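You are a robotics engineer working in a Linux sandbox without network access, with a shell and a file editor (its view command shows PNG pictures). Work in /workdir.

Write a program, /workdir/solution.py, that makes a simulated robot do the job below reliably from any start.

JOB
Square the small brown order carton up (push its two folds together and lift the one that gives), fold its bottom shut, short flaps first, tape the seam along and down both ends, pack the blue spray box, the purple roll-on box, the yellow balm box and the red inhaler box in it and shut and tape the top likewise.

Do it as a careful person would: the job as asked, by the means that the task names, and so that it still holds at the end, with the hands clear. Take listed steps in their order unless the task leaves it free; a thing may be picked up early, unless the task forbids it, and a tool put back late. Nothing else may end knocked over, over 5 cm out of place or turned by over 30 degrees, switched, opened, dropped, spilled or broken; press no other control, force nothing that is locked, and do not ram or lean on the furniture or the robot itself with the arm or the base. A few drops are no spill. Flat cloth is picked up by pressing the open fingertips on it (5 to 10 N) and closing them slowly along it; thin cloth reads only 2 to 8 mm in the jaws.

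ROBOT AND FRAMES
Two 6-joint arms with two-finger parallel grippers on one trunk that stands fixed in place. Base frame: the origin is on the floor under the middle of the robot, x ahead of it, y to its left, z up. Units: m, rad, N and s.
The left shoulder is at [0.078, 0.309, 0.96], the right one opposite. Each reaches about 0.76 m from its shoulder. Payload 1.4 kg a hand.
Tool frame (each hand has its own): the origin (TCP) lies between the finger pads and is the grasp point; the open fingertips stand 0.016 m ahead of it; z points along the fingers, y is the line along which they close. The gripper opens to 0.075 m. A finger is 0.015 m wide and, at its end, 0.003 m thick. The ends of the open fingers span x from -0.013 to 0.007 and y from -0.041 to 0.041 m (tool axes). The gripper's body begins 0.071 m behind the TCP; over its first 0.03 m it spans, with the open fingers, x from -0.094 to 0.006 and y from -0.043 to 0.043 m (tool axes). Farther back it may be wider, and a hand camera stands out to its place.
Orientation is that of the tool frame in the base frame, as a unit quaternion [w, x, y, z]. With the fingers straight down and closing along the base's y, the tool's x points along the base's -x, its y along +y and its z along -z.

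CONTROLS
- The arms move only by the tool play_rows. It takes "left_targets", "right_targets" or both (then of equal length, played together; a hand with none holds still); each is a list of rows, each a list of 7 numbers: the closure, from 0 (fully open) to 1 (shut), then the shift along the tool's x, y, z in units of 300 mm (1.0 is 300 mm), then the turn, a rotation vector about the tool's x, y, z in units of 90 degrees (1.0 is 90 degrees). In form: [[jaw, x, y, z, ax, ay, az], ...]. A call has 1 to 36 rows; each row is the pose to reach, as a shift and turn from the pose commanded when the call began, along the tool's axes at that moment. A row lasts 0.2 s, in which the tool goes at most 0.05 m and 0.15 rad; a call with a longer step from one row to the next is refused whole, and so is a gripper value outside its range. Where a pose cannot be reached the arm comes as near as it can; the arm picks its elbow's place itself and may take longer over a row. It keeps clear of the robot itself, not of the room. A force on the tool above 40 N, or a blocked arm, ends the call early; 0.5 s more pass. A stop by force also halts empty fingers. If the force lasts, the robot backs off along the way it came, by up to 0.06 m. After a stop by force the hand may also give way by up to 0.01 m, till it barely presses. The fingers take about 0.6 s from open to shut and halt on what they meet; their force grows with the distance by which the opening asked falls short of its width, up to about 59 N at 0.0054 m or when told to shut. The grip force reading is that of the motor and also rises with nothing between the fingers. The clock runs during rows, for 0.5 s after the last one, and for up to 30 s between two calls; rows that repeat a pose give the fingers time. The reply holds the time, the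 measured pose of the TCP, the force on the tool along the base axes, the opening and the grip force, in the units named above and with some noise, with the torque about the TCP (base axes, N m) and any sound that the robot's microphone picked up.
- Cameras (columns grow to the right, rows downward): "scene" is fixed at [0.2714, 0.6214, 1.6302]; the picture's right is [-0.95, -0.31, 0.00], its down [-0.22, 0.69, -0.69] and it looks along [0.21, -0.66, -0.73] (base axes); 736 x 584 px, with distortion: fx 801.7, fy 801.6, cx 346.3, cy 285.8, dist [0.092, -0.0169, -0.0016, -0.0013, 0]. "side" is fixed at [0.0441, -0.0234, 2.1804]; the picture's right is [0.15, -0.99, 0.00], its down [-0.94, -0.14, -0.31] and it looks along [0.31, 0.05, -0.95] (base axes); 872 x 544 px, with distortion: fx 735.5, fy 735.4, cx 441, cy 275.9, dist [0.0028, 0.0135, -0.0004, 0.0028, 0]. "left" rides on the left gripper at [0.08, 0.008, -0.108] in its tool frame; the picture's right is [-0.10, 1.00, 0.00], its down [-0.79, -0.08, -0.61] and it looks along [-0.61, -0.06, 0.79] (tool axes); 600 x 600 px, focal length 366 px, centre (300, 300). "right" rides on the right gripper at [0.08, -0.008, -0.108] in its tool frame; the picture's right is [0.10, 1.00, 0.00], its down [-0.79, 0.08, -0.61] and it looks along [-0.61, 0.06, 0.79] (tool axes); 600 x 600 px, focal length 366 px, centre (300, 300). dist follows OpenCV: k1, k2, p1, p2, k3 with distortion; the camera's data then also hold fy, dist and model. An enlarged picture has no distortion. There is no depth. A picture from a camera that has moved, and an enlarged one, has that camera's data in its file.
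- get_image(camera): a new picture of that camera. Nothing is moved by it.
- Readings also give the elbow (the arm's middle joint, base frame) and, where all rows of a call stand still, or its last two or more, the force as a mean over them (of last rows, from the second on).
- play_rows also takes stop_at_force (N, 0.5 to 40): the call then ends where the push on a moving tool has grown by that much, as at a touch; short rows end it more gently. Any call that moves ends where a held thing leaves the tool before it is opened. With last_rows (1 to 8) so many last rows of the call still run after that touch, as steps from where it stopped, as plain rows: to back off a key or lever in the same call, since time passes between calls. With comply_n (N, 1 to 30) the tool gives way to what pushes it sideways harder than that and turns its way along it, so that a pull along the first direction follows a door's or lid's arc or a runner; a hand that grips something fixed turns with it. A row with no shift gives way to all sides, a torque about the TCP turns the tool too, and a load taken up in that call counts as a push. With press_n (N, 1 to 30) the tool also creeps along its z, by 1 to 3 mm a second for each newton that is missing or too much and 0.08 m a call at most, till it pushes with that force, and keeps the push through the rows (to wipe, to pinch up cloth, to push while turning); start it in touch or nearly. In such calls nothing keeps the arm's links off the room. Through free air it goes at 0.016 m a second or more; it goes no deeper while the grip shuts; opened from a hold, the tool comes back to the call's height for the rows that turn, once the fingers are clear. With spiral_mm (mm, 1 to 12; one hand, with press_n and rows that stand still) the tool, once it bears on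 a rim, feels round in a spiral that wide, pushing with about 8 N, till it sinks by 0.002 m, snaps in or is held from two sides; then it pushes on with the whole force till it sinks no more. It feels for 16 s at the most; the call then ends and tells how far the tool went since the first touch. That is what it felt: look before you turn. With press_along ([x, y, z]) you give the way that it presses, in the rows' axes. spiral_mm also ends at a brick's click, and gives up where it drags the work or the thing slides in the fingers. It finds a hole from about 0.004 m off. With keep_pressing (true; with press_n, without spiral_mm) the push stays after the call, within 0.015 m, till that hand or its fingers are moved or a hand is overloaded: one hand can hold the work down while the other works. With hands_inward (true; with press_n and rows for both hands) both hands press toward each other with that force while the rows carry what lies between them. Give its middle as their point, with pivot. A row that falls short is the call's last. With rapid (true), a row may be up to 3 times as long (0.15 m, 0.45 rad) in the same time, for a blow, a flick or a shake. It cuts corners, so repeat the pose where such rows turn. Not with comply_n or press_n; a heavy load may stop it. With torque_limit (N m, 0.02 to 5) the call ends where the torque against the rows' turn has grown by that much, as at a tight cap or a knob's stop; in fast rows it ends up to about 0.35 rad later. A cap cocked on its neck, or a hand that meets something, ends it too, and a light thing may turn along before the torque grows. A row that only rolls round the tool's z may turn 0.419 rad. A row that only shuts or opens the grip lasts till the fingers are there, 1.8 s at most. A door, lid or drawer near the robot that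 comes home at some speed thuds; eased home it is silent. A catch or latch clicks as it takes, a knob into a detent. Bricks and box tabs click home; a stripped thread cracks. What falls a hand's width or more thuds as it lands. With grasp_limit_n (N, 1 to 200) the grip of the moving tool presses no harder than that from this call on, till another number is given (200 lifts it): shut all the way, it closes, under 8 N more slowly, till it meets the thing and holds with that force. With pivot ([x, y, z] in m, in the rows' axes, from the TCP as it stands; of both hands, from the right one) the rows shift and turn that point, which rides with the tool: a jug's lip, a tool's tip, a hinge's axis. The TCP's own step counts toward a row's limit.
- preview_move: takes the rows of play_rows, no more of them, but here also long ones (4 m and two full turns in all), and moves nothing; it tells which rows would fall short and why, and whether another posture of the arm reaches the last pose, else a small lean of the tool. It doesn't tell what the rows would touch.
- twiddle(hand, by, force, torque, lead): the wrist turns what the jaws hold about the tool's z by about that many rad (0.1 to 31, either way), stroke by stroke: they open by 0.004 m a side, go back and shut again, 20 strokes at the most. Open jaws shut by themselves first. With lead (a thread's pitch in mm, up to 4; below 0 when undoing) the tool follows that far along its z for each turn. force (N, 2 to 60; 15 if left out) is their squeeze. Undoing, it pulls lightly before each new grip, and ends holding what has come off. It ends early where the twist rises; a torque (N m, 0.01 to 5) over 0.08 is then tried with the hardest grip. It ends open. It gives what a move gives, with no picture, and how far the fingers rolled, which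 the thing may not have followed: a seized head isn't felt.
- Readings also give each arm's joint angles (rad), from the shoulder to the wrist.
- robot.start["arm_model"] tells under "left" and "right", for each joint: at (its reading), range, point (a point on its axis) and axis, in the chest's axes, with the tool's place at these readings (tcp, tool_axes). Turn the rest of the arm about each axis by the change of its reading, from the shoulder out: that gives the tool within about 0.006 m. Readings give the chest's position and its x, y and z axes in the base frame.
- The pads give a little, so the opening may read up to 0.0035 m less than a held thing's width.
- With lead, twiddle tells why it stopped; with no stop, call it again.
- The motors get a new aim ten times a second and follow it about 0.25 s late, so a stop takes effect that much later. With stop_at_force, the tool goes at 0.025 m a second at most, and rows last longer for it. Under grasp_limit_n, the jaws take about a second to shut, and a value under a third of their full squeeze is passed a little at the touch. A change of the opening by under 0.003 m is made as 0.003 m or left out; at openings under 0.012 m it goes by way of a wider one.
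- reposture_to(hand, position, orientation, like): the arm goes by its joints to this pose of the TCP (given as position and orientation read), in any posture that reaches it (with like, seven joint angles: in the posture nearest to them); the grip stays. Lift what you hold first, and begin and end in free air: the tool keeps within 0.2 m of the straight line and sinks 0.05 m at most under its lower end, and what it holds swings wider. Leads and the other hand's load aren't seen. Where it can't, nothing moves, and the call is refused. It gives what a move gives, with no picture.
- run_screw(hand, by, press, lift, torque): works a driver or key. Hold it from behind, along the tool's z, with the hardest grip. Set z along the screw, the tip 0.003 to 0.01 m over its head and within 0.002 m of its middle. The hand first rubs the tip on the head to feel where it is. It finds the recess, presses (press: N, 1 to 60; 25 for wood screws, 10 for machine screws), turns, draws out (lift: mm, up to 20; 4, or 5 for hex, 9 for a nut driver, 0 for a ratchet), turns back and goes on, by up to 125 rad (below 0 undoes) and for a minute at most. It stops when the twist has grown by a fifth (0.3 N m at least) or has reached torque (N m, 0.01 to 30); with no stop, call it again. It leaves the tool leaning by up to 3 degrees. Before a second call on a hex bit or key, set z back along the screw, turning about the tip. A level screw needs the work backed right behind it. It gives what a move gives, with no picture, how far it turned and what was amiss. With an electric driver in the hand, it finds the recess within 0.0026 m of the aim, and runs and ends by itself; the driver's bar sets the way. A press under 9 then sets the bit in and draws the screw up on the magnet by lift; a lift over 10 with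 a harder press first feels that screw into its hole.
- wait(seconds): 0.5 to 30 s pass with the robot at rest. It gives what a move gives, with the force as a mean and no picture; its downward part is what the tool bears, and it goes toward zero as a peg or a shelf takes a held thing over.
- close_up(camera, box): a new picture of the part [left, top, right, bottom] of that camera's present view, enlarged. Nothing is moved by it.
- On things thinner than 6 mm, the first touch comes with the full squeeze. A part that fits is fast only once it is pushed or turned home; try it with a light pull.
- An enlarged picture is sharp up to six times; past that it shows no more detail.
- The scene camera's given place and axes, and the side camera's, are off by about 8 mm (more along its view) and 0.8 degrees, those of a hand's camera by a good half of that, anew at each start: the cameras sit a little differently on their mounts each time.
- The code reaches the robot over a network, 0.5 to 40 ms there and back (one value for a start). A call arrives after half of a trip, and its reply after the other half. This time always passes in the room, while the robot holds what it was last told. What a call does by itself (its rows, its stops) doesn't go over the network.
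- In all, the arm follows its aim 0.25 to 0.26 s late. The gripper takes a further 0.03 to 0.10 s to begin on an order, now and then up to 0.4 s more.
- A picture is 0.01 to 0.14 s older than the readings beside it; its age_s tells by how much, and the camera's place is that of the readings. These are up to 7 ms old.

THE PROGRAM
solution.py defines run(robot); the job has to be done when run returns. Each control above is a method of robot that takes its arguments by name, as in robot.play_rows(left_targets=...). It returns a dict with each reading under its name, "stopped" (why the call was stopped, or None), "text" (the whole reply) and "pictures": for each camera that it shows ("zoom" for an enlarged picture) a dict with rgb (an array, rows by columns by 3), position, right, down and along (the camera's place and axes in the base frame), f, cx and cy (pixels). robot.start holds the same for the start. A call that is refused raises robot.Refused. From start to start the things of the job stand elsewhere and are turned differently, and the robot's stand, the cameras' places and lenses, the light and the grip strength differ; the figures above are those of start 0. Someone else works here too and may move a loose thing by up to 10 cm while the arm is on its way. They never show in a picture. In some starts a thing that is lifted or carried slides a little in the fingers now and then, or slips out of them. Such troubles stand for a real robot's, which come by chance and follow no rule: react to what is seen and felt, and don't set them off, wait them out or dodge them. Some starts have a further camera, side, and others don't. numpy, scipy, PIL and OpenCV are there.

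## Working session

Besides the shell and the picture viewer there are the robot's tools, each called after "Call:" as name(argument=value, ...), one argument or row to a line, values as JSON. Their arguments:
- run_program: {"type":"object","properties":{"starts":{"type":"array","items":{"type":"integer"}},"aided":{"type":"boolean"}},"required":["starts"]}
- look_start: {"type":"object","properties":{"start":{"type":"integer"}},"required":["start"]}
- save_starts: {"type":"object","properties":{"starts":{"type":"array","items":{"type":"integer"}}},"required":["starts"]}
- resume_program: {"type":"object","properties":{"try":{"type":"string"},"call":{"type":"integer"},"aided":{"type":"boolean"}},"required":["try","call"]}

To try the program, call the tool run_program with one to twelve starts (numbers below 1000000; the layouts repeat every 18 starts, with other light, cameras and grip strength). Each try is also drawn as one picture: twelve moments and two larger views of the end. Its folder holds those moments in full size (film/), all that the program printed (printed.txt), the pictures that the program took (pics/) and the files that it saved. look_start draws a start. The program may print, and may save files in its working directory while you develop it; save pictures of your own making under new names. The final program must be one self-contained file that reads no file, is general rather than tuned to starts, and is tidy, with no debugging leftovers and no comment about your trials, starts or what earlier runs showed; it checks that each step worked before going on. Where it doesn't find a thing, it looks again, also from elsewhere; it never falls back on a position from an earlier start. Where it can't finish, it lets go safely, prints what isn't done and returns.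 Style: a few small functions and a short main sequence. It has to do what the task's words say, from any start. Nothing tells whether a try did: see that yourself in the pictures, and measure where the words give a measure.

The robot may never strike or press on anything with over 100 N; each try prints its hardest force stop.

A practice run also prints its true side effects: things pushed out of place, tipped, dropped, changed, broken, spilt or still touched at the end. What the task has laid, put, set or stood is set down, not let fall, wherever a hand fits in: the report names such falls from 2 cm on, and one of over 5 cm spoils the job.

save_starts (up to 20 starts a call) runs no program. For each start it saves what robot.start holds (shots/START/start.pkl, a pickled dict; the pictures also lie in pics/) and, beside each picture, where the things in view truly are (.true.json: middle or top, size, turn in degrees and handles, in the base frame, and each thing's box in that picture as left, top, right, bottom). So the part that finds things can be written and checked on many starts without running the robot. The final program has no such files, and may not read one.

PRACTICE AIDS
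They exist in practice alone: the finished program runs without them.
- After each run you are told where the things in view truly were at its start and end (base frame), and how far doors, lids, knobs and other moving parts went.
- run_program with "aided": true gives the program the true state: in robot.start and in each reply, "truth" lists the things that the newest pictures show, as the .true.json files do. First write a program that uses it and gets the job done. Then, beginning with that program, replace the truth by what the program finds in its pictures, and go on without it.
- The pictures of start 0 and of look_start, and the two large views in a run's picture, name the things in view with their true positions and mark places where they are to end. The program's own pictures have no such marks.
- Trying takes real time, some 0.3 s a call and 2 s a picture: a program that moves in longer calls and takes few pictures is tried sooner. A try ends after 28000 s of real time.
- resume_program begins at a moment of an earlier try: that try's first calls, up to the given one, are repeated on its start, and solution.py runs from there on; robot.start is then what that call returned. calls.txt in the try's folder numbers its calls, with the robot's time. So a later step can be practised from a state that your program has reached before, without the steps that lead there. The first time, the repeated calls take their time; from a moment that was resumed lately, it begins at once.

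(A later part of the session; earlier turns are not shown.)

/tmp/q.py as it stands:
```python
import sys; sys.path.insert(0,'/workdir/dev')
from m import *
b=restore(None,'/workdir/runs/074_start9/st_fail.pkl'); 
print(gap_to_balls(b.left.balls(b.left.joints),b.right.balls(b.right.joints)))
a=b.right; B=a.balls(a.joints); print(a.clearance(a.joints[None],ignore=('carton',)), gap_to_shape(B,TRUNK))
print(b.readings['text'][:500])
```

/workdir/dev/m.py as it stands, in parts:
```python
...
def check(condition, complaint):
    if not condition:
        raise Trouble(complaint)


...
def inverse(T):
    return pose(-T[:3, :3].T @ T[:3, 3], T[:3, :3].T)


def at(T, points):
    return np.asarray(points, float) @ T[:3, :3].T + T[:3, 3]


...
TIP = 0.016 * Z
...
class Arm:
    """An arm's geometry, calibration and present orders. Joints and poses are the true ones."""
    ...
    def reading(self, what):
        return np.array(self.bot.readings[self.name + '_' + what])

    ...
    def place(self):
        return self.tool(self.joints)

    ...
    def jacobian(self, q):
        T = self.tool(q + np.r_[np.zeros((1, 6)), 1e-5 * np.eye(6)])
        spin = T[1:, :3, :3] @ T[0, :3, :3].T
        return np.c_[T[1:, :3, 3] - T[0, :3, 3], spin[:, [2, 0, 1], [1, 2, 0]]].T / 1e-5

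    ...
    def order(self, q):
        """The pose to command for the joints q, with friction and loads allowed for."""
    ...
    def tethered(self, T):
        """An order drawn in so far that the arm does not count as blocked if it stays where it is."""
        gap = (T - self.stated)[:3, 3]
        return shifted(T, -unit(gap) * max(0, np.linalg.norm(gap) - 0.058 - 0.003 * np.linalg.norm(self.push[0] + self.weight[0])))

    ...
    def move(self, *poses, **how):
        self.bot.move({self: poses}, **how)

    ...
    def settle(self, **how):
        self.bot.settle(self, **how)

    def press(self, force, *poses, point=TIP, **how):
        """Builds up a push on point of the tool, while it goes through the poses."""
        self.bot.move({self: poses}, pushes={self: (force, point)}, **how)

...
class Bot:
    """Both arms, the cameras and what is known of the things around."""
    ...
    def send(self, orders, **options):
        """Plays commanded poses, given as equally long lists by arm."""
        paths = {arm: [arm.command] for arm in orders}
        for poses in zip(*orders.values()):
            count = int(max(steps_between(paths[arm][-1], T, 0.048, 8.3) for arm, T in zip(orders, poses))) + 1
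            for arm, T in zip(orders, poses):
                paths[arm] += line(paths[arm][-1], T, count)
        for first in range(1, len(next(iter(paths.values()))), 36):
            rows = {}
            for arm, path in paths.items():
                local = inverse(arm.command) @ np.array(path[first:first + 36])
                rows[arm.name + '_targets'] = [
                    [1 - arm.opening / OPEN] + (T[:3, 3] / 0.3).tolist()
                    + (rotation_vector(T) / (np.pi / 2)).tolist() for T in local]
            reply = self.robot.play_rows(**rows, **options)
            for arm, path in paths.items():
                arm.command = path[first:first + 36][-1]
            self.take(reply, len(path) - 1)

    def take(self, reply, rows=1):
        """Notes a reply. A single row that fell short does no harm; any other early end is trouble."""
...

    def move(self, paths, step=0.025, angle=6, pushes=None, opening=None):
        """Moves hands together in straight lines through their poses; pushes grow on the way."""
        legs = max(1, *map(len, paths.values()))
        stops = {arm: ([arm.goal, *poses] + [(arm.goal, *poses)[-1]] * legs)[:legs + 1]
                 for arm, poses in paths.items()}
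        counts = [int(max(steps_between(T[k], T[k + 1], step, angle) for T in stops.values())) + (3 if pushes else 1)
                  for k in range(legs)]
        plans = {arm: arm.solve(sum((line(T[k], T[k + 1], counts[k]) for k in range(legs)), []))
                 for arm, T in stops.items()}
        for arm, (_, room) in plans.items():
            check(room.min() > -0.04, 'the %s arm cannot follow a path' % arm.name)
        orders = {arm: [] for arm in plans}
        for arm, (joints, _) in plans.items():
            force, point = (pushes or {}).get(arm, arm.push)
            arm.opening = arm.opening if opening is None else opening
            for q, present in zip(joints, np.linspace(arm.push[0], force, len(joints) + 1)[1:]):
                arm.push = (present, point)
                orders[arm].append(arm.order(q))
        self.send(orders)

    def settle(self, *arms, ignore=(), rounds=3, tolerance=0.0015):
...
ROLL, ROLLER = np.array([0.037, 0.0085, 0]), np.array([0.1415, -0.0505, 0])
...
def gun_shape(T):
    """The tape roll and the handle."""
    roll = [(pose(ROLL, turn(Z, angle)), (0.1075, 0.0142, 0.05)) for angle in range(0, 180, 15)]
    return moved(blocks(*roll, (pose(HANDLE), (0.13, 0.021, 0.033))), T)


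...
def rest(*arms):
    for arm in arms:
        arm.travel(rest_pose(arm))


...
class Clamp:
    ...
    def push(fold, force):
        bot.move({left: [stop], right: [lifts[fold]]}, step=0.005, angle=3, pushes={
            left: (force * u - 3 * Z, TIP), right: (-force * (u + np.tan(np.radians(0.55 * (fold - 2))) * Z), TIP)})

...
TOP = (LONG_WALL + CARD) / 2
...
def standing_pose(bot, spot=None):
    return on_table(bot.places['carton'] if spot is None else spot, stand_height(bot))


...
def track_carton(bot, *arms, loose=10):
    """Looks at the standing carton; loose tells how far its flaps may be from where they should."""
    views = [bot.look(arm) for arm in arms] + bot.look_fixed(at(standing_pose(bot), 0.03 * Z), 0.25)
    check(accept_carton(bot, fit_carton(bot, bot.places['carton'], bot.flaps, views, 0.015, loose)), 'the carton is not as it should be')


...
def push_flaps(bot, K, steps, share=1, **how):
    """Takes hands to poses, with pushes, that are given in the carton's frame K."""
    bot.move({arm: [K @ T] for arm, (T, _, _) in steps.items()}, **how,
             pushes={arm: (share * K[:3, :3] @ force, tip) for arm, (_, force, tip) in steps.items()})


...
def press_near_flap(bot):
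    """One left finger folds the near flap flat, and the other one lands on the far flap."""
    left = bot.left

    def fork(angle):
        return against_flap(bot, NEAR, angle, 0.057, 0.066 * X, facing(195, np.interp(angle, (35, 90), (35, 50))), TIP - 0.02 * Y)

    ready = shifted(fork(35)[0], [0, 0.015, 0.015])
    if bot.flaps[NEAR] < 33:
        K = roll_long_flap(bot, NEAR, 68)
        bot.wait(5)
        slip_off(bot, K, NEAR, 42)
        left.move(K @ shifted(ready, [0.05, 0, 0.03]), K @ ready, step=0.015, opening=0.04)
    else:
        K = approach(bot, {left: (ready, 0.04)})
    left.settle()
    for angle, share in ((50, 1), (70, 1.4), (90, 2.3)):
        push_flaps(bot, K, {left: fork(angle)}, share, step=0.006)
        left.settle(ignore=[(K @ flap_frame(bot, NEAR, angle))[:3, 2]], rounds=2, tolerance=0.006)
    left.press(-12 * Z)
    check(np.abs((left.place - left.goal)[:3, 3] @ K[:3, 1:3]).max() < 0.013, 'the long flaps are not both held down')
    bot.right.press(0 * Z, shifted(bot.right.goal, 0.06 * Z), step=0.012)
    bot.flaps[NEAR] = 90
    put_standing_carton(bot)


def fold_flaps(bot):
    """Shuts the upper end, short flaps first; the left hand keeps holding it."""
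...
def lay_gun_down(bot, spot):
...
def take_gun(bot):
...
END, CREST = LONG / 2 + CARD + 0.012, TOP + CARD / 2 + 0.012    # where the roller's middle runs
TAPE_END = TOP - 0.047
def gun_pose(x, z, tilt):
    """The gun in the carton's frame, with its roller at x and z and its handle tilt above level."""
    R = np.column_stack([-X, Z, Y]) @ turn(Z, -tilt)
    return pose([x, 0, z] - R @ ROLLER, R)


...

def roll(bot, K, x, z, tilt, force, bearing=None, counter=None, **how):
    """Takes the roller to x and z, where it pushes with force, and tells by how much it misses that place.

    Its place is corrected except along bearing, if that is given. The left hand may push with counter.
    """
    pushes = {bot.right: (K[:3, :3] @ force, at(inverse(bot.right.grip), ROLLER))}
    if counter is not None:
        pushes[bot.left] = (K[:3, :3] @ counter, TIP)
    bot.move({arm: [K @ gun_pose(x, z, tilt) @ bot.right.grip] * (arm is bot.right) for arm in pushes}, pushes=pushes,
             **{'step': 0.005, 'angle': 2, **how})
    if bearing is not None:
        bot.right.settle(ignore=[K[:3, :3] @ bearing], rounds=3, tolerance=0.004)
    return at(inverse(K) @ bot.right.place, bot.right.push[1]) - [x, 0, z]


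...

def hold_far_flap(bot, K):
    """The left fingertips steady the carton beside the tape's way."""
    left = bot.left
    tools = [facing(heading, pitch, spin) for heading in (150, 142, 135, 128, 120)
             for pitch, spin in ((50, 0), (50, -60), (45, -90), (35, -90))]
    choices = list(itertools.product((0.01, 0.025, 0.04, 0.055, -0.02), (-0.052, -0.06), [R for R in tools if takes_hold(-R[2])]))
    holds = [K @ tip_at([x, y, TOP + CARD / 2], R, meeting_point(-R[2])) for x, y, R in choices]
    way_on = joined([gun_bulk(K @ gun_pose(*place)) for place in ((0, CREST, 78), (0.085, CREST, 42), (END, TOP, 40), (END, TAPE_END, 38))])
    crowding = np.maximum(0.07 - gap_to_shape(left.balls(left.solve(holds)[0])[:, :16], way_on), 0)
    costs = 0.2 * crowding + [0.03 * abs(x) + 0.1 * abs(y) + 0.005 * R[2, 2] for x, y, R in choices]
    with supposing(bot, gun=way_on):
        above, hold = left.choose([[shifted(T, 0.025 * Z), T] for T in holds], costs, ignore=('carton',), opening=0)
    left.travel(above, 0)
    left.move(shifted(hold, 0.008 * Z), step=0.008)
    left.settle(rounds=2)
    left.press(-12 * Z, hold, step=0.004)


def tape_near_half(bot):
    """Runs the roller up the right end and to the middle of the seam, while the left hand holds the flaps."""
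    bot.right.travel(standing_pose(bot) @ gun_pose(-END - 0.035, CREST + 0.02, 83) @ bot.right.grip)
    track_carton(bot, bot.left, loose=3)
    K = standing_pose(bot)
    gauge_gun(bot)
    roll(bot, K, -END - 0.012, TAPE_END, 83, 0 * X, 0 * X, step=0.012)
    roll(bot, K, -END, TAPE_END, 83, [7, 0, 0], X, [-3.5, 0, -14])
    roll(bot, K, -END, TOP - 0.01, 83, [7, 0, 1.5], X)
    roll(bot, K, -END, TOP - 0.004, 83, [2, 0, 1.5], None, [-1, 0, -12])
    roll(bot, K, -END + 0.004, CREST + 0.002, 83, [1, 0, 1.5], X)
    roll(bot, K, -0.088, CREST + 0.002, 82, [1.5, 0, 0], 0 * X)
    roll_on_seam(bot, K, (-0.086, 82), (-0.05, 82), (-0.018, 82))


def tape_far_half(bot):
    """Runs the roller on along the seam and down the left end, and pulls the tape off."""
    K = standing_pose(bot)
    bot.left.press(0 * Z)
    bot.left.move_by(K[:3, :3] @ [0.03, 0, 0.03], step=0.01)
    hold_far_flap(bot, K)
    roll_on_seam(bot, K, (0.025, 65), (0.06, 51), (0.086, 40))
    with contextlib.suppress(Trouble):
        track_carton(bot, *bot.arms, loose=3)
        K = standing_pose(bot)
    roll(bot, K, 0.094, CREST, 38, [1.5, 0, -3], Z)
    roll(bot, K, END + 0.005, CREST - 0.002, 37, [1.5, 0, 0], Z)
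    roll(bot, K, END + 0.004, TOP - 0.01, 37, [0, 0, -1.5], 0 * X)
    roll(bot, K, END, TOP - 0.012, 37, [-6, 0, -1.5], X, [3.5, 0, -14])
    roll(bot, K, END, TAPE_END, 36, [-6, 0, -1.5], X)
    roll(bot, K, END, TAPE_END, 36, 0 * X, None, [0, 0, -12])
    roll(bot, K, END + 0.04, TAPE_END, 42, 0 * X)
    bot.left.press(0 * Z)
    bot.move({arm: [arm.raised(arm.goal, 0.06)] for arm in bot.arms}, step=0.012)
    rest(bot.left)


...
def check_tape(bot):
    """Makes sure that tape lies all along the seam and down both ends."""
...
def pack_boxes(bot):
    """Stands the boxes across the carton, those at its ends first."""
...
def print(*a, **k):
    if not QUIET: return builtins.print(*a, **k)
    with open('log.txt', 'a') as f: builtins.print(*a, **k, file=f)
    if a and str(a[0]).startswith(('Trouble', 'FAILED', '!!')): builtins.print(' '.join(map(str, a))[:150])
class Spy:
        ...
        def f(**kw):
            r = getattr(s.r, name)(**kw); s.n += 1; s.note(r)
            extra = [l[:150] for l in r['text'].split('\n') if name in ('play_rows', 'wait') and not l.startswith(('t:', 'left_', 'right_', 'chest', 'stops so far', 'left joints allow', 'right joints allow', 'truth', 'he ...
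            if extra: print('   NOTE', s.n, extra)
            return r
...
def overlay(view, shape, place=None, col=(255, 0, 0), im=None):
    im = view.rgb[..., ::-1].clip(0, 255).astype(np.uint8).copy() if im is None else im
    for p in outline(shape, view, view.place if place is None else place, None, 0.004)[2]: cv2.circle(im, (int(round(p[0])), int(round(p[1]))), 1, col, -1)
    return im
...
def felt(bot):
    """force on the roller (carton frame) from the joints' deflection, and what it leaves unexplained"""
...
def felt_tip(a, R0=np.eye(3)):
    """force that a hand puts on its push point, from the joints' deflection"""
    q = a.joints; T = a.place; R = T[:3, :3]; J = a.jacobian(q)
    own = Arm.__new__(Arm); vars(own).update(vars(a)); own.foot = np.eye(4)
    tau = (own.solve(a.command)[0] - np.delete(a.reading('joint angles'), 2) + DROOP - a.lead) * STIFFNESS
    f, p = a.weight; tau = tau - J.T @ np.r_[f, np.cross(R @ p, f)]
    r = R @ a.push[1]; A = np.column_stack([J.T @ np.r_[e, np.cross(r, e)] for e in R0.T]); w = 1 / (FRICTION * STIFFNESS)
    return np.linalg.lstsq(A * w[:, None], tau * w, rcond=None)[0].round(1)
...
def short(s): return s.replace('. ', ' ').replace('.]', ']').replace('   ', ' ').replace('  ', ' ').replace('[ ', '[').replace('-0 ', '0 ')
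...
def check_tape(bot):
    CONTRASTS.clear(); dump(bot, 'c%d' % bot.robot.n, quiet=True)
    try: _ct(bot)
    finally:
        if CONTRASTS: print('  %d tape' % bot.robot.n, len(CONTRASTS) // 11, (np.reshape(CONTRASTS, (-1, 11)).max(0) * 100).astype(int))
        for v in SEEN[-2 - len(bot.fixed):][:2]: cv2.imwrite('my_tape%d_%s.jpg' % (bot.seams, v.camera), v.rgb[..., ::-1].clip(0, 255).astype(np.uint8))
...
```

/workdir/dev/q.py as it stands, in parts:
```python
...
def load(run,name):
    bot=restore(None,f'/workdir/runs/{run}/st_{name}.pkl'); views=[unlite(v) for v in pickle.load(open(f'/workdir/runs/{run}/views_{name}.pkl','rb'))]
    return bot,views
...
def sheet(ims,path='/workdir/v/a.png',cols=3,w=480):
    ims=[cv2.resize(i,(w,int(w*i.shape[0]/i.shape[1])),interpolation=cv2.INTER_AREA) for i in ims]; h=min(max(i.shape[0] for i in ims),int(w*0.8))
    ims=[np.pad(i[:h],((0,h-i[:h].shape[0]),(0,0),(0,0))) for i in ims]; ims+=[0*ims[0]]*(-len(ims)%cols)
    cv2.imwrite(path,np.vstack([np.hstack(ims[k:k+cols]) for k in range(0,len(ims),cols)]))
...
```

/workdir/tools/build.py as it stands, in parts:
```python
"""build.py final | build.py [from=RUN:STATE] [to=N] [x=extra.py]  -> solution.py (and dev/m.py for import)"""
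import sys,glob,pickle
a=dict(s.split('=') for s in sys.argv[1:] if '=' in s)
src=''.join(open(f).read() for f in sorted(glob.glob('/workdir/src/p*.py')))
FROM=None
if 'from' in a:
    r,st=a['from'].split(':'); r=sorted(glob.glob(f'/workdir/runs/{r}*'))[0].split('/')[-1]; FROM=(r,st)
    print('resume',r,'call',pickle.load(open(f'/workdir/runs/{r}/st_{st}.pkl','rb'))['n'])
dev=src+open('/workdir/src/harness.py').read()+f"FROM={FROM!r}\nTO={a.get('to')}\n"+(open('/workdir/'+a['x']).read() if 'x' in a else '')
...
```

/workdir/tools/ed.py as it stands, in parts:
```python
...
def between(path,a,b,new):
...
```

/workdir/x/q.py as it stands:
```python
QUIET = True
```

```bash
cd /workdir && python3 - <<'EOF'
import sys; sys.path.insert(0,'tools'); from ed import *
sub(p2,'''        """Plays commanded poses, given as equally long lists by arm."""
''','''        """Plays commanded poses, given as equally long lists by arm. A loaded arm gets time to come to rest."""
''')
sub(p2,'''        for first in range(1, len(next(iter(paths.values()))), 36):
            rows = {}
            for arm, path in paths.items():
                local = inverse(arm.command) @ np.array(path[first:first + 36])
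''','''        length, pause = len(next(iter(paths.values()))), 3 * any(arm.busy for arm in orders)
        for first in range(1, length, 33):
            rows = {}
            for arm, path in paths.items():
                local = inverse(arm.command) @ np.array(path[first:first + 33] + path[-1:] * pause * (first + 33 >= length))
''')
sub(p2,'''                arm.command = path[first:first + 36][-1]
            self.take(reply, len(path) - 1)''','''                arm.command = path[first:first + 33][-1]
            self.take(reply, length - 1)''')
between(p8,"def roll(bot, K, x, z","def hold_far_flap",'''def roll(bot, K, x, z, tilt, force, free=None, counter=None, **how):
    """Takes the roller to x and z, where it pushes with force, and tells by how much it misses that place.

    If the directions free are given, its place is corrected in all others. The left hand may push with counter.
    """
    pushes = {bot.right: (K[:3, :3] @ force, at(inverse(bot.right.grip), ROLLER))}
    if counter is not None:
        pushes[bot.left] = (K[:3, :3] @ counter, TIP)
    bot.move({arm: [K @ gun_pose(x, z, tilt) @ bot.right.grip] * (arm is bot.right) for arm in pushes}, pushes=pushes,
             **{'step': 0.005, 'angle': 2, **how})
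    if free is not None:
        bot.right.settle(ignore=[K[:3, :3] @ direction for direction in free], rounds=3, tolerance=0.004)
    return at(inverse(K) @ bot.right.place, bot.right.push[1]) - [x, 0, z]


def roll_on_seam(bot, K, stops, free=(Z,)):
    for x, tilt in stops:
        check(roll(bot, K, x, CREST, tilt, [1.5, 0, -10], free)[2] > -0.016, 'the roller is not on the seam')


''')
between(p8,"    roll(bot, K, -END - 0.012, TAPE_END","def tape_far_half",'''    roll(bot, K, -END - 0.012, TAPE_END, 83, 0 * X, [], step=0.012)
    roll(bot, K, -END, TAPE_END, 83, [7, 0, 0], [X], [-3.5, 0, -14])
    roll(bot, K, -END, TOP - 0.01, 83, [7, 0, 1.5], [X])
    roll(bot, K, -END, TOP - 0.004, 83, [2, 0, 1.5], None, [-1, 0, -12])
    roll(bot, K, -END + 0.004, CREST + 0.002, 83, [1, 0, 1.5], [X])
    roll(bot, K, -0.088, CREST + 0.002, 82, [1.5, 0, 0], [])
    roll_on_seam(bot, K, [(-0.086, 82)], (X, Z))
    roll_on_seam(bot, K, [(-0.05, 82), (-0.018, 82)])


''')
between(p8,"    roll_on_seam(bot, K, (0.025, 65)","    bot.left.press(0 * Z)\n    bot.move({arm: [arm.raised",'''    roll_on_seam(bot, K, [(0.025, 65), (0.06, 51), (0.086, 40)])
    with contextlib.suppress(Trouble):
        track_carton(bot, *bot.arms, loose=3)
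        K = standing_pose(bot)
    roll(bot, K, 0.094, CREST, 38, [1.5, 0, -3], [Z])
    roll(bot, K, END + 0.005, CREST - 0.002, 37, [1.5, 0, 0], [Z])
    roll(bot, K, END + 0.004, TOP - 0.01, 37, [0, 0, -1.5], [])
    roll(bot, K, END, TOP - 0.012, 37, [-6, 0, -1.5], [X], [3.5, 0, -14])
    roll(bot, K, END, TAPE_END, 36, [-6, 0, -1.5], [X])
    roll(bot, K, END, TAPE_END, 36, 0 * X, None, [0, 0, -12])
    roll(bot, K, END + 0.04, TAPE_END, 42, 0 * X)
''')
EOF
cat > x/t.py <<'EOF'
_correct = Arm.correct
TRACE = []
def correct(a, ignore=()):
    K = standing_pose(a.bot); TRACE.append('%s' % ((at(a.place, a.push[1]) - at(a.goal, a.push[1])) @ K[:3, :3] * 1000).round(0)); return _correct(a, ignore)
Arm.correct = correct
_roll = roll
def roll(bot, K, x, z, *a, **k):
    TRACE.clear(); m = _roll(bot, K, x, z, *a, **k)
    print(short('%d x%.0f z%.0f %s miss%s %s' % (bot.robot.n, x * 1000, (z - CREST) * 1000, ''.join(TRACE), (m * 1000).round(0), felt(bot).split('res')[0]))); return m
def extra(bot):
    take_gun(bot)
    tape_near_half(bot); tape_far_half(bot)
    lay_gun_down(bot, bot.places['gun'])
    check_tape(bot)
EOF
python3 tools/build.py from=120_start7:c495 x=x/t.py
```

```text
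resume 120_start7 call 495
```

Call:
resume_program(
  try="120_start7",
  call=495,
  aided=true,
)

```text
start 7: the program ran to its end; ended at 941 s after 112 calls; force stops 0; side effects: none; picture: runs/131_start7/film.png
truly, at the start (base frame, m): small brown order carton middle [0.409, -0.214, 0.742], turned -117.0 degrees; blue spray box middle [0.337, 0.266, 0.757], turned -126.0 degrees; small brown order carton inside top [0.367, -0.193, 0.818], turned -117.0 degrees; purple roll-on box middle [0.43, 0.162, 0.757], turned -11.0 degrees; yellow balm box middle [0.491, 0.012, 0.757], turned -78.0 degrees; red inhaler box middle [0.409, 0.048, 0.781], turned -91.0 degrees; small brown order carton left bottom flap middle [0.342, -0.152, 0.748], turned to 0.0 degrees (shut 90.0, open 0.0); small brown order carton left wall middle [0.42, -0.192, 0.748], turned to 2.0 degrees (shut 90.0, open 0.0); small brown order carton front bottom flap middle [0.327, -0.172, 0.742], turned to 0.0 degrees (shut 90.0, open 0.0); small brown order carton back wall middle [0.34, -0.347, 0.751], turned to 178.0 degrees (shut 90.0, open 0.0); small brown order carton back bottom flap middle [0.259, -0.305, 0.751], turned to 0.0 degrees (shut 90.0, open 0.0); small brown order carton left top flap middle [0.498, -0.232, 0.748], turned to 0.0 degrees (shut 90.0, open 0.0); small brown order carton front top flap middle [0.49, -0.256, 0.742], turned to 0.0 degrees (shut 90.0, open 0.0); small brown order carton back top flap middle [0.421, -0.389, 0.751], turned to 0.0 degrees (shut 90.0, open 0.0); brown gift tray middle [0.5, 0.45, 0.755], turned -90.0 degrees; red tape gun middle [0.449, -0.571, 0.769], turned 10.0 degrees
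truly, at the end (base frame, m): 
truly, parts that move: small brown order carton left bottom flap turns from 90 (shut) to 0 (open) degrees: 0 at the start, 0 to 0 on the way, 0 at the end; small brown order carton left wall turns from 90 (shut) to 0 (open) degrees: 2 at the start, 2 to 2 on the way, 2 at the end; small brown order carton front bottom flap turns from 90 (shut) to 0 (open) degrees: 0 at the start, 0 to 0 on the way, 0 at the end; small brown order carton back wall turns from 90 (shut) to 0 (open) degrees: 178 at the start, 178 to 178 on the way, 178 at the end; small brown order carton back bottom flap turns from 90 (shut) to 0 (open) degrees: 0 at the start, 0 to 0 on the way, 0 at the end; small brown order carton left top flap turns from 90 (shut) to 0 (open) degrees: 0 at the start, 0 to 0 on the way, 0 at the end; small brown order carton front top flap turns from 90 (shut) to 0 (open) degrees: 0 at the start, 0 to 0 on the way, 0 at the end; small brown order carton back top flap turns from 90 (shut) to 0 (open) degrees: 0 at the start, 0 to 0 on the way, 0 at the end
  535 carton [  0.422  -0.155 131.646] fold 88 [89. 90. 89. 88.] False  None  q 0.77 [58, 89, 64]
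  539 gauge [-2. -1.  1.] [-0.   1.1 -0.6] 
540 x-128 z-61 [1 1 0] miss[1 1 0] F[0 -0.1 1.1] 
541 x-116 z-61 [8 2 -3] miss[8 2 -3] F[6.3 -0.9 -0.7] 
542 x-116 z-24 [10 0 -2] miss[10 0 -2] F[6.1 0.2 1.4] 
543 x-116 z-18 miss[7 -2 2] F[1.3 0.5 1 ] 
544 x-112 z2 [6 -2 2] miss[6 -2 2] F[0.2 -0.2 0 ] 
548 x-88 z2 [13 -3 6][9 1 -3][3 2 -3] miss[3 2 -4] F[-0.3 -0.2 -1.5] 
549 x-86 z0 [2 3 -5] miss[2 3 -5] F[-0.1 -1 -11.6] 
552 x-50 z0 [-10 4 -4][-9 3 -5][-4 -1 -5] miss[-4 -1 -5] F[1.5 0.7 -8.8] 
553 x-18 z0 [2 1 -5] miss[2 1 -5] F[1 -0.7 -10.5] 
564 x25 z0 [8 0 -5][6 0 -8][6 -1 -5] miss[2 -4 -6] F[-0.5 0.7 -9.3] 
568 x60 z0 [-12 2 -5][-9 5 -3][-6 1 -3] miss[1 2 -4] F[2 0.6 -8.5] 
572 x86 z0 [6 -3 -5][5 -3 -4][4 -2 -4] miss[3 -2 -4] F[-0.3 -0.2 -10 ] 
  576 carton [  0.413  -0.154 130.248] fold 88 [89. 90. 88. 87.] False  None  q 0.61 [35, 0, 76, 74]
577 x94 z0 [-2 0 -4] miss[-2 0 -4] F[1 0.9 -2.1] 
578 x121 z-2 [0 1 -4] miss[0 1 -4] F[0.3 -0.1 0.5] 
582 x120 z-24 [-4 4 -4][-4 4 -3][-3 4 -4] miss[-3 3 -3] F[-0.5 -0.9 -0.5] 
584 x116 z-26 [-5 4 1][-6 1 1] miss[-6 1 1] F[-7.1 -2.4 -1.5] 
585 x116 z-61 [-5 0 -2] miss[-5 0 -2] F[-5.5 -0.4 0.6] 
586 x116 z-61 miss[0 -6 4] F[-1.2 -1.4 -0.5] 
587 x156 z-61 miss[-6 -7 4] F[0.5 0.9 0.3] 
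== state c590 call 590 t=911
   NOTE 591 ['heard: snap']
  607 tape 4 [30 29 30 29 30 30 31 11 12 27 27]
```

```bash
cd /workdir && python3 - <<'EOF'
import sys; sys.path.insert(0,'tools'); from ed import *
sub(p8,"roll(bot, K, -0.088, CREST + 0.002, 82, [1.5, 0, 0], [])","roll(bot, K, -0.088, CREST + 0.002, 82, [0.7, 0, 0], [])")
EOF
cat > x/n.py <<'EOF'
_send = Bot.send
def send(bot, orders, **k):
    _send(bot, orders, **k)
    st = [f for f in traceback.extract_stack() if f.name == 'press_near_flap']
    if st and bot.left.busy:
        a = bot.left; K = standing_pose(bot); R = K[:3, :3]; F = a.reading('contact_force')
        print(short('%d L%d miss%s gap%s=%.0f lim%.0f push%s felt%s read%s trim%s' % (bot.robot.n, st[0].lineno, ((a.place - a.goal)[:3, 3] @ R * 1000).round(0), ((a.command - a.stated)[:3, 3] @ R * 1000).round(0), 1000 * np.linalg.norm((a.command - a.stated)[:3, 3]),
              62 + 3.3 * np.linalg.norm(F), (a.push[0] @ R).round(0), felt_tip(a, R), (F @ R).round(0), (a.jacobian(a.aim)[:3] @ a.trim @ R * 1000).round(0))))
Bot.send = send
def extra(bot):
    pack_boxes(bot); fold_flaps(bot)
EOF
python3 tools/build.py from=120_start7:9 to=9 x=x/n.py; grep -n "^== 9" runs/120_start7/log.txt
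```

```text
resume 120_start7 call 1001
73:== 9 pack the boxes: call 1001 t=1451 real 184 cpu 29
```

```bash
cd /workdir && sed -i 's/pack_boxes(bot); fold_flaps(bot)/fold_flaps(bot)/' x/n.py && sed -i 's/if .extra. in globals(): extra(bot)/&/' src/harness.py && python3 tools/build.py from=120_start7:9 to=9 x=x/n.py
```

```text
resume 120_start7 call 1001
```

Call:
resume_program(
  try="120_start7",
  call=1001,
  aided=true,
)

```text
start 7: the program ran to its end; ended at 1601 s after 93 calls; force stops 0; side effects: order carton back top is still touched; order carton front top is still touched; picture: runs/132_start7/film.png
truly, at the start (base frame, m): small brown order carton middle [0.409, -0.214, 0.742], turned -117.0 degrees; blue spray box middle [0.337, 0.266, 0.757], turned -126.0 degrees; small brown order carton inside top [0.367, -0.193, 0.818], turned -117.0 degrees; purple roll-on box middle [0.43, 0.162, 0.757], turned -11.0 degrees; yellow balm box middle [0.491, 0.012, 0.757], turned -78.0 degrees; red inhaler box middle [0.409, 0.048, 0.781], turned -91.0 degrees; small brown order carton left bottom flap middle [0.342, -0.152, 0.748], turned to 0.0 degrees (shut 90.0, open 0.0); small brown order carton left wall middle [0.42, -0.192, 0.748], turned to 2.0 degrees (shut 90.0, open 0.0); small brown order carton front bottom flap middle [0.327, -0.172, 0.742], turned to 0.0 degrees (shut 90.0, open 0.0); small brown order carton back wall middle [0.34, -0.347, 0.751], turned to 178.0 degrees (shut 90.0, open 0.0); small brown order carton back bottom flap middle [0.259, -0.305, 0.751], turned to 0.0 degrees (shut 90.0, open 0.0); small brown order carton left top flap middle [0.498, -0.232, 0.748], turned to 0.0 degrees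 (shut 90.0, open 0.0); small brown order carton front top flap middle [0.49, -0.256, 0.742], turned to 0.0 degrees (shut 90.0, open 0.0); small brown order carton back top flap middle [0.421, -0.389, 0.751], turned to 0.0 degrees (shut 90.0, open 0.0); brown gift tray middle [0.5, 0.45, 0.755], turned -90.0 degrees; red tape gun middle [0.449, -0.571, 0.769], turned 10.0 degrees
truly, at the end (base frame, m): small brown order carton middle [0.472, -0.107, 0.795], turned -48.0 degrees; blue spray box middle [0.475, -0.219, 0.788], turned -136.0 degrees; purple roll-on box middle [0.374, -0.103, 0.788], turned -139.0 degrees; yellow balm box middle [0.403, -0.133, 0.788], turned -139.0 degrees; red inhaler box middle [0.446, -0.188, 0.788], turned -139.0 degrees; small brown order carton left top flap middle [0.375, -0.113, 0.844], turned to 90.0 degrees (shut 90.0, open 0.0); small brown order carton left wall middle [0.349, -0.085, 0.795], turned to 87.6 degrees (shut 90.0, open 0.0); small brown order carton right top flap middle [0.458, -0.209, 0.844], turned to 90.0 degrees (shut 90.0, open 0.0); small brown order carton back top flap middle [0.39, -0.189, 0.848], turned to 90.2 degrees (shut 90.0, open 0.0); small brown order carton front top flap middle [0.444, -0.133, 0.848], turned to 90.3 degrees (shut 90.0, open 0.0); small brown order carton left bottom flap middle [0.375, -0.113, 0.745], turned to 89.7 degrees (shut 90.0, open 0.0); small brown order carton back wall middle [0.362, -0.214, 0.795], turned to 92.4 degrees (shut 90.0, open 0.0); small brown order carton right wall middle [0.485, -0.237, 0.795], turned to 87.6 degrees (shut 90.0, open 0.0); small brown order carton back bottom flap middle [0.39, -0.189, 0.742], turned to 90.0 degrees (shut 90.0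, open 0.0); small brown order carton front bottom flap middle [0.444, -0.133, 0.742], turned to 90.0 degrees (shut 90.0, open 0.0); small brown order carton right bottom flap middle [0.458, -0.209, 0.745], turned to 89.7 degrees (shut 90.0, open 0.0)
truly, parts that move: small brown order carton left bottom flap turns from 90 (shut) to 0 (open) degrees: 0 at the start, 0 to 89.7 on the way, 89.7 at the end; small brown order carton left wall turns from 90 (shut) to 0 (open) degrees: 2 at the start, 2 to 87.6 on the way, 87.6 at the end; small brown order carton front bottom flap turns from 90 (shut) to 0 (open) degrees: 0 at the start, 0 to 90.1 on the way, 90 at the end; small brown order carton back wall turns from 90 (shut) to 0 (open) degrees: 178 at the start, 92.4 to 178 on the way, 92.4 at the end; small brown order carton back bottom flap turns from 90 (shut) to 0 (open) degrees: 0 at the start, 0 to 90 on the way, 90 at the end; small brown order carton left top flap turns from 90 (shut) to 0 (open) degrees: 0 at the start, 0 to 100.3 on the way, 90 at the end; small brown order carton front top flap turns from 90 (shut) to 0 (open) degrees: 0 at the start, -1.2 to 90.3 on the way, 90.3 at the end; small brown order carton back top flap turns from 90 (shut) to 0 (open) degrees: 0 at the start, -19.1 to 90.2 on the way, 90.2 at the end
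  1006 carton [  0.406  -0.129 131.749] fold 92 [-1.  0.  0. -2.] err [ 3. -4. -0.]  90 bbf90 fbf90 lbf90 lw88 rw88 q 0.89 [69, 67, 137]
  1021 carton [  0.42   -0.163 131.159] fold 92 [ 0.  0. -0. -2.] err [ 3. -3.  0.]  90 bbf90 fbf90 lbf90 lw88 rw88 q 0.89 [59, 52, 132]
  1027 carton [  0.419  -0.164 131.159] fold 92 [-1. -0.  0. -2.] err [ 2. -4.  0.]  90 bbf90 fbf90 lbf90 lw88 rbf90 rw88 q 0.90 [47, 95, 99, 132]
  1048 carton [  0.42   -0.164 131.127] fold 92 [-0. 95.  0. 92.] err [ 3. -4.  0.]  90 bbf90 fbf90 lbf90 ltf95 lw88 rbf90 rtf95 rw88 q 0.98 [95, 102, 94]
  1071 carton [  0.419  -0.165 131.807] fold 92 [90. 95. -4. 91.] err [ 2. -4. -0.]  90 bbf90 btf-5 fbf90 ftf90 lbf90 ltf90 lw88 rbf90 rtf90 rw88 q 0.93 [72, 87, 102]
1078 L2136 miss[1 0 1] gap[7 -4 -22]=24 lim91 push[0 0 -3] felt[0.5 -0.3 -2.3] read[8 -1 4] trim[1 -2 3]
1079 L2136 miss[1 -2 -0] gap[4 -2 -19]=19 lim93 push[0 0 -3] felt[1.4 -0.6 -2 ] read[6 2 7] trim[2 -2 4]
1088 L2144 miss[-1 2 6] gap[14 -21 -29]=38 lim100 push[0 -2 -3] felt[-3.9 -2.4 -6.3] read[10 2 6] trim[0 -2 -1]
1089 L2144 miss[-6 12 17] gap[30 -29 -49]=64 lim107 push[0 -2 -5] felt[-4.8 -3.1 -10.2] read[10 3 9] trim[0 -2 -1]
1090 L2145 miss[-4 13 16] gap[29 -34 -29]=53 lim78 push[0 -2 -5] felt[-0.9 -3.9 -7.2] read[4 3 2] trim[5 -5 1]
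1091 L2145 miss[-2 10 17] gap[32 -33 -26]=53 lim75 push[0 -2 -5] felt[1.1 -4.7 -5.1] read[2 3 0] trim[8 -10 3]
1092 L2144 miss[1 1 3] gap[49 -15 -42]=66 lim81 push[0 0 -8] felt[3.6 -1.7 -5.1] read[3 1 5] trim[9 -9 4]
1093 L2146 miss[1 1 2] gap[63 -13 -56]=86 lim95 push[0 0 -12] felt[2.7 -1.5 -8.7] read[3 2 10] trim[9 -9 4]
1094 L2148 miss[1 2 2] gap[63 -13 -56]=85 lim96 push[0 0 -12] felt[2.6 -1.5 -8.7] read[2 2 10] trim[9 -9 4]
== state c1094 call 1094 t=1601
```

```bash
cd /workdir && python3 - <<'EOF'
import sys; sys.path.insert(0,'tools'); from ed import *
sub(p2,"def move(self, paths, step=0.025, angle=6, pushes=None, opening=None):","def move(self, paths, step=0.025, angle=6, pushes=None, opening=None, tether=False):")
sub(p2,"                orders[arm].append(arm.order(q))\n","                orders[arm].append(arm.tethered(arm.order(q)) if tether else arm.order(q))\n")
sub(p7,'''    for angle, share in ((50, 1), (70, 1.4), (90, 2.3)):
        push_flaps(bot, K, {left: fork(angle)}, share, step=0.006)
''','''    for angle, share in ((50, 1), (68, 1.4), (80, 1.9), (90, 2.3)):
        push_flaps(bot, K, {left: fork(angle)}, share, step=0.006, tether=True)
''')
EOF
grep -n "!!" -B3 -A4 runs/120_start9/log.txt | cut -c1-220; grep -n "^def gauge" -B1 -A26 src/p5_boxes.py; cd dev; python3 - <<'EOF'
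from q import *
bot,views=load('120_start9','c965')
print([(v.n,v.camera) for v in views])
shape=gun_shape(bot.right.place@inverse(bot.right.grip))
sheet([overlay(v,shape) for v in views[-3:]],cols=3,w=500)
EOF
```

```text
64-== state c942 call 942 t=1357
65-  946 gun at [ 0.449 -0.672 10.58 ] err [-3. -0.  1.] (0.72, 172, 0.6, 0.6, 0.1) (0.71, 170, 0.6, 0.6, 0.1)
66-  961 carton [  0.387  -0.173 132.289] fold 91 [91. 95. 92. 94.] err [-2.  1.  0.]  90 bbf90 btf90 fbf90 ftf90 lbf90 ltf90 lw89 rtf90 q 0.90 [99, 114, 82]
67:!! call 965 shut_and_tape:2387 tape_near_half:2323 gauge_gun:2277 gauge:1547
68-Trouble: what the right hand holds is not clearly seen
69-  982 gun at [ 0.462 -0.68   3.957] err [-3.  0.  1.] (0.71, 151, 0.6, 0.6, 0.2) (0.71, 152, 0.6, 0.6, 0.2)
70-  993 found carton [  0.387  -0.173 132.639]  fold 90 [51. 87. 49. 86.] T [0.446, -0.121, 0.795] yaw -47.0 tilt 90 btf52
71-  995 gun at [ 0.463 -0.68   4.026] err [-2. -0.  1.] (0.7, 162, 0.6, 0.7, 0.1) (0.7, 163, 0.6, 0.7, 0.1)
315-
316:def gauge(arm, shape, colours, *arms):
317-    """Looks how a thing, whose shape is given in its own frame, sits in the fingers; gives the true grip."""
318-    bot, T = arm.bot, arm.place
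319-
320-    def placed(x):
321-        return T @ nudged(np.eye(4), x) @ inverse(arm.grip)
322-
323-    views = [bot.look(other) for other in (arm, *arms)] + bot.look_fixed(at(T, arm.weight[1]), 0.22)
324-    fit = Fit(bot, lambda x: moved(shape, placed(x)), np.zeros(6), [0.008, 0.002, 0.005, 0.02, 0.1, 0.02], views, colours, 0.015,
325-              others_than(bot))
326-    check(fit.support > 40, 'what the %s hand holds is not clearly seen' % arm.name)
327-    return inverse(placed(fit.x)) @ T
328-
329-
330-def let_go(arm, opening):
331-    arm.weight, arm.cargo, arm.held = (0 * Z, TIP), arm.cargo[:0], None
332-    arm.move()
333-    arm.set_jaws(opening)
334-
335-
336-def set_box_down(bot, arm, goal, opening):
337-    colour, T = arm.held, on_table(goal) @ arm.grip
338-    arm.travel(arm.raised(T, 0.1))
339-    arm.move(arm.raised(T, 0.03), shifted(T, 0.01 * Z), step=0.015)
340-    arm.settle()
341-    arm.move(shifted(T, -0.002 * Z), step=0.003)
342-    let_go(arm, opening)
[(960, 'scene'), (961, 'side'), (962, 'right'), (963, 'left'), (964, 'scene'), (965, 'side')]
```

View /workdir/v/a.png

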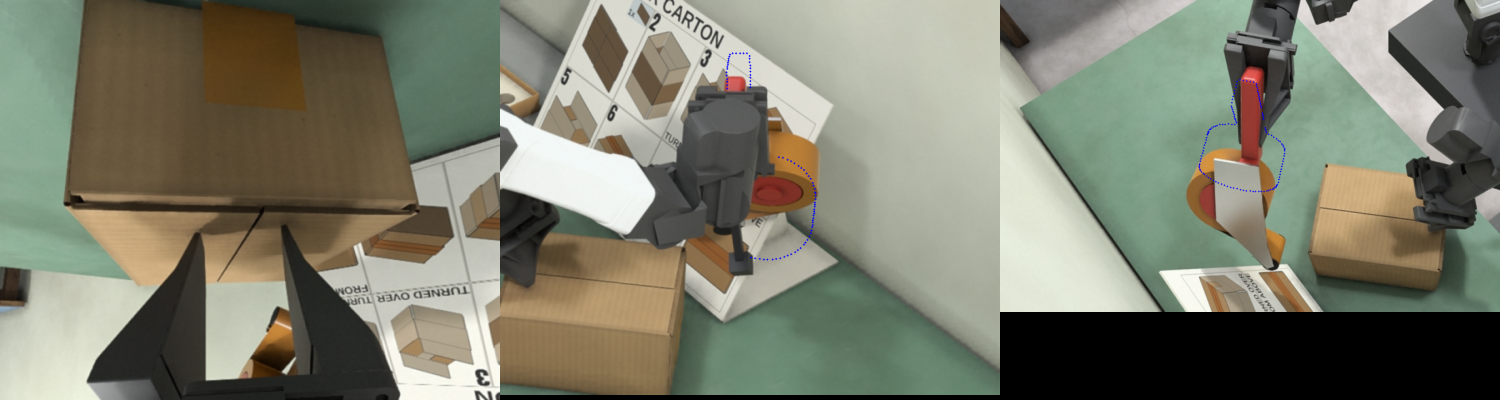

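```bash
cd /workdir && python3 tools/build.py && timeout 300 python3 tools/dry.py 0 | tail -4 | cut -c1-200; python3 tools/build.py x=x/q.py
```

```text
t=1708 calls=644 leafletL/pick_box:1536=-1
```

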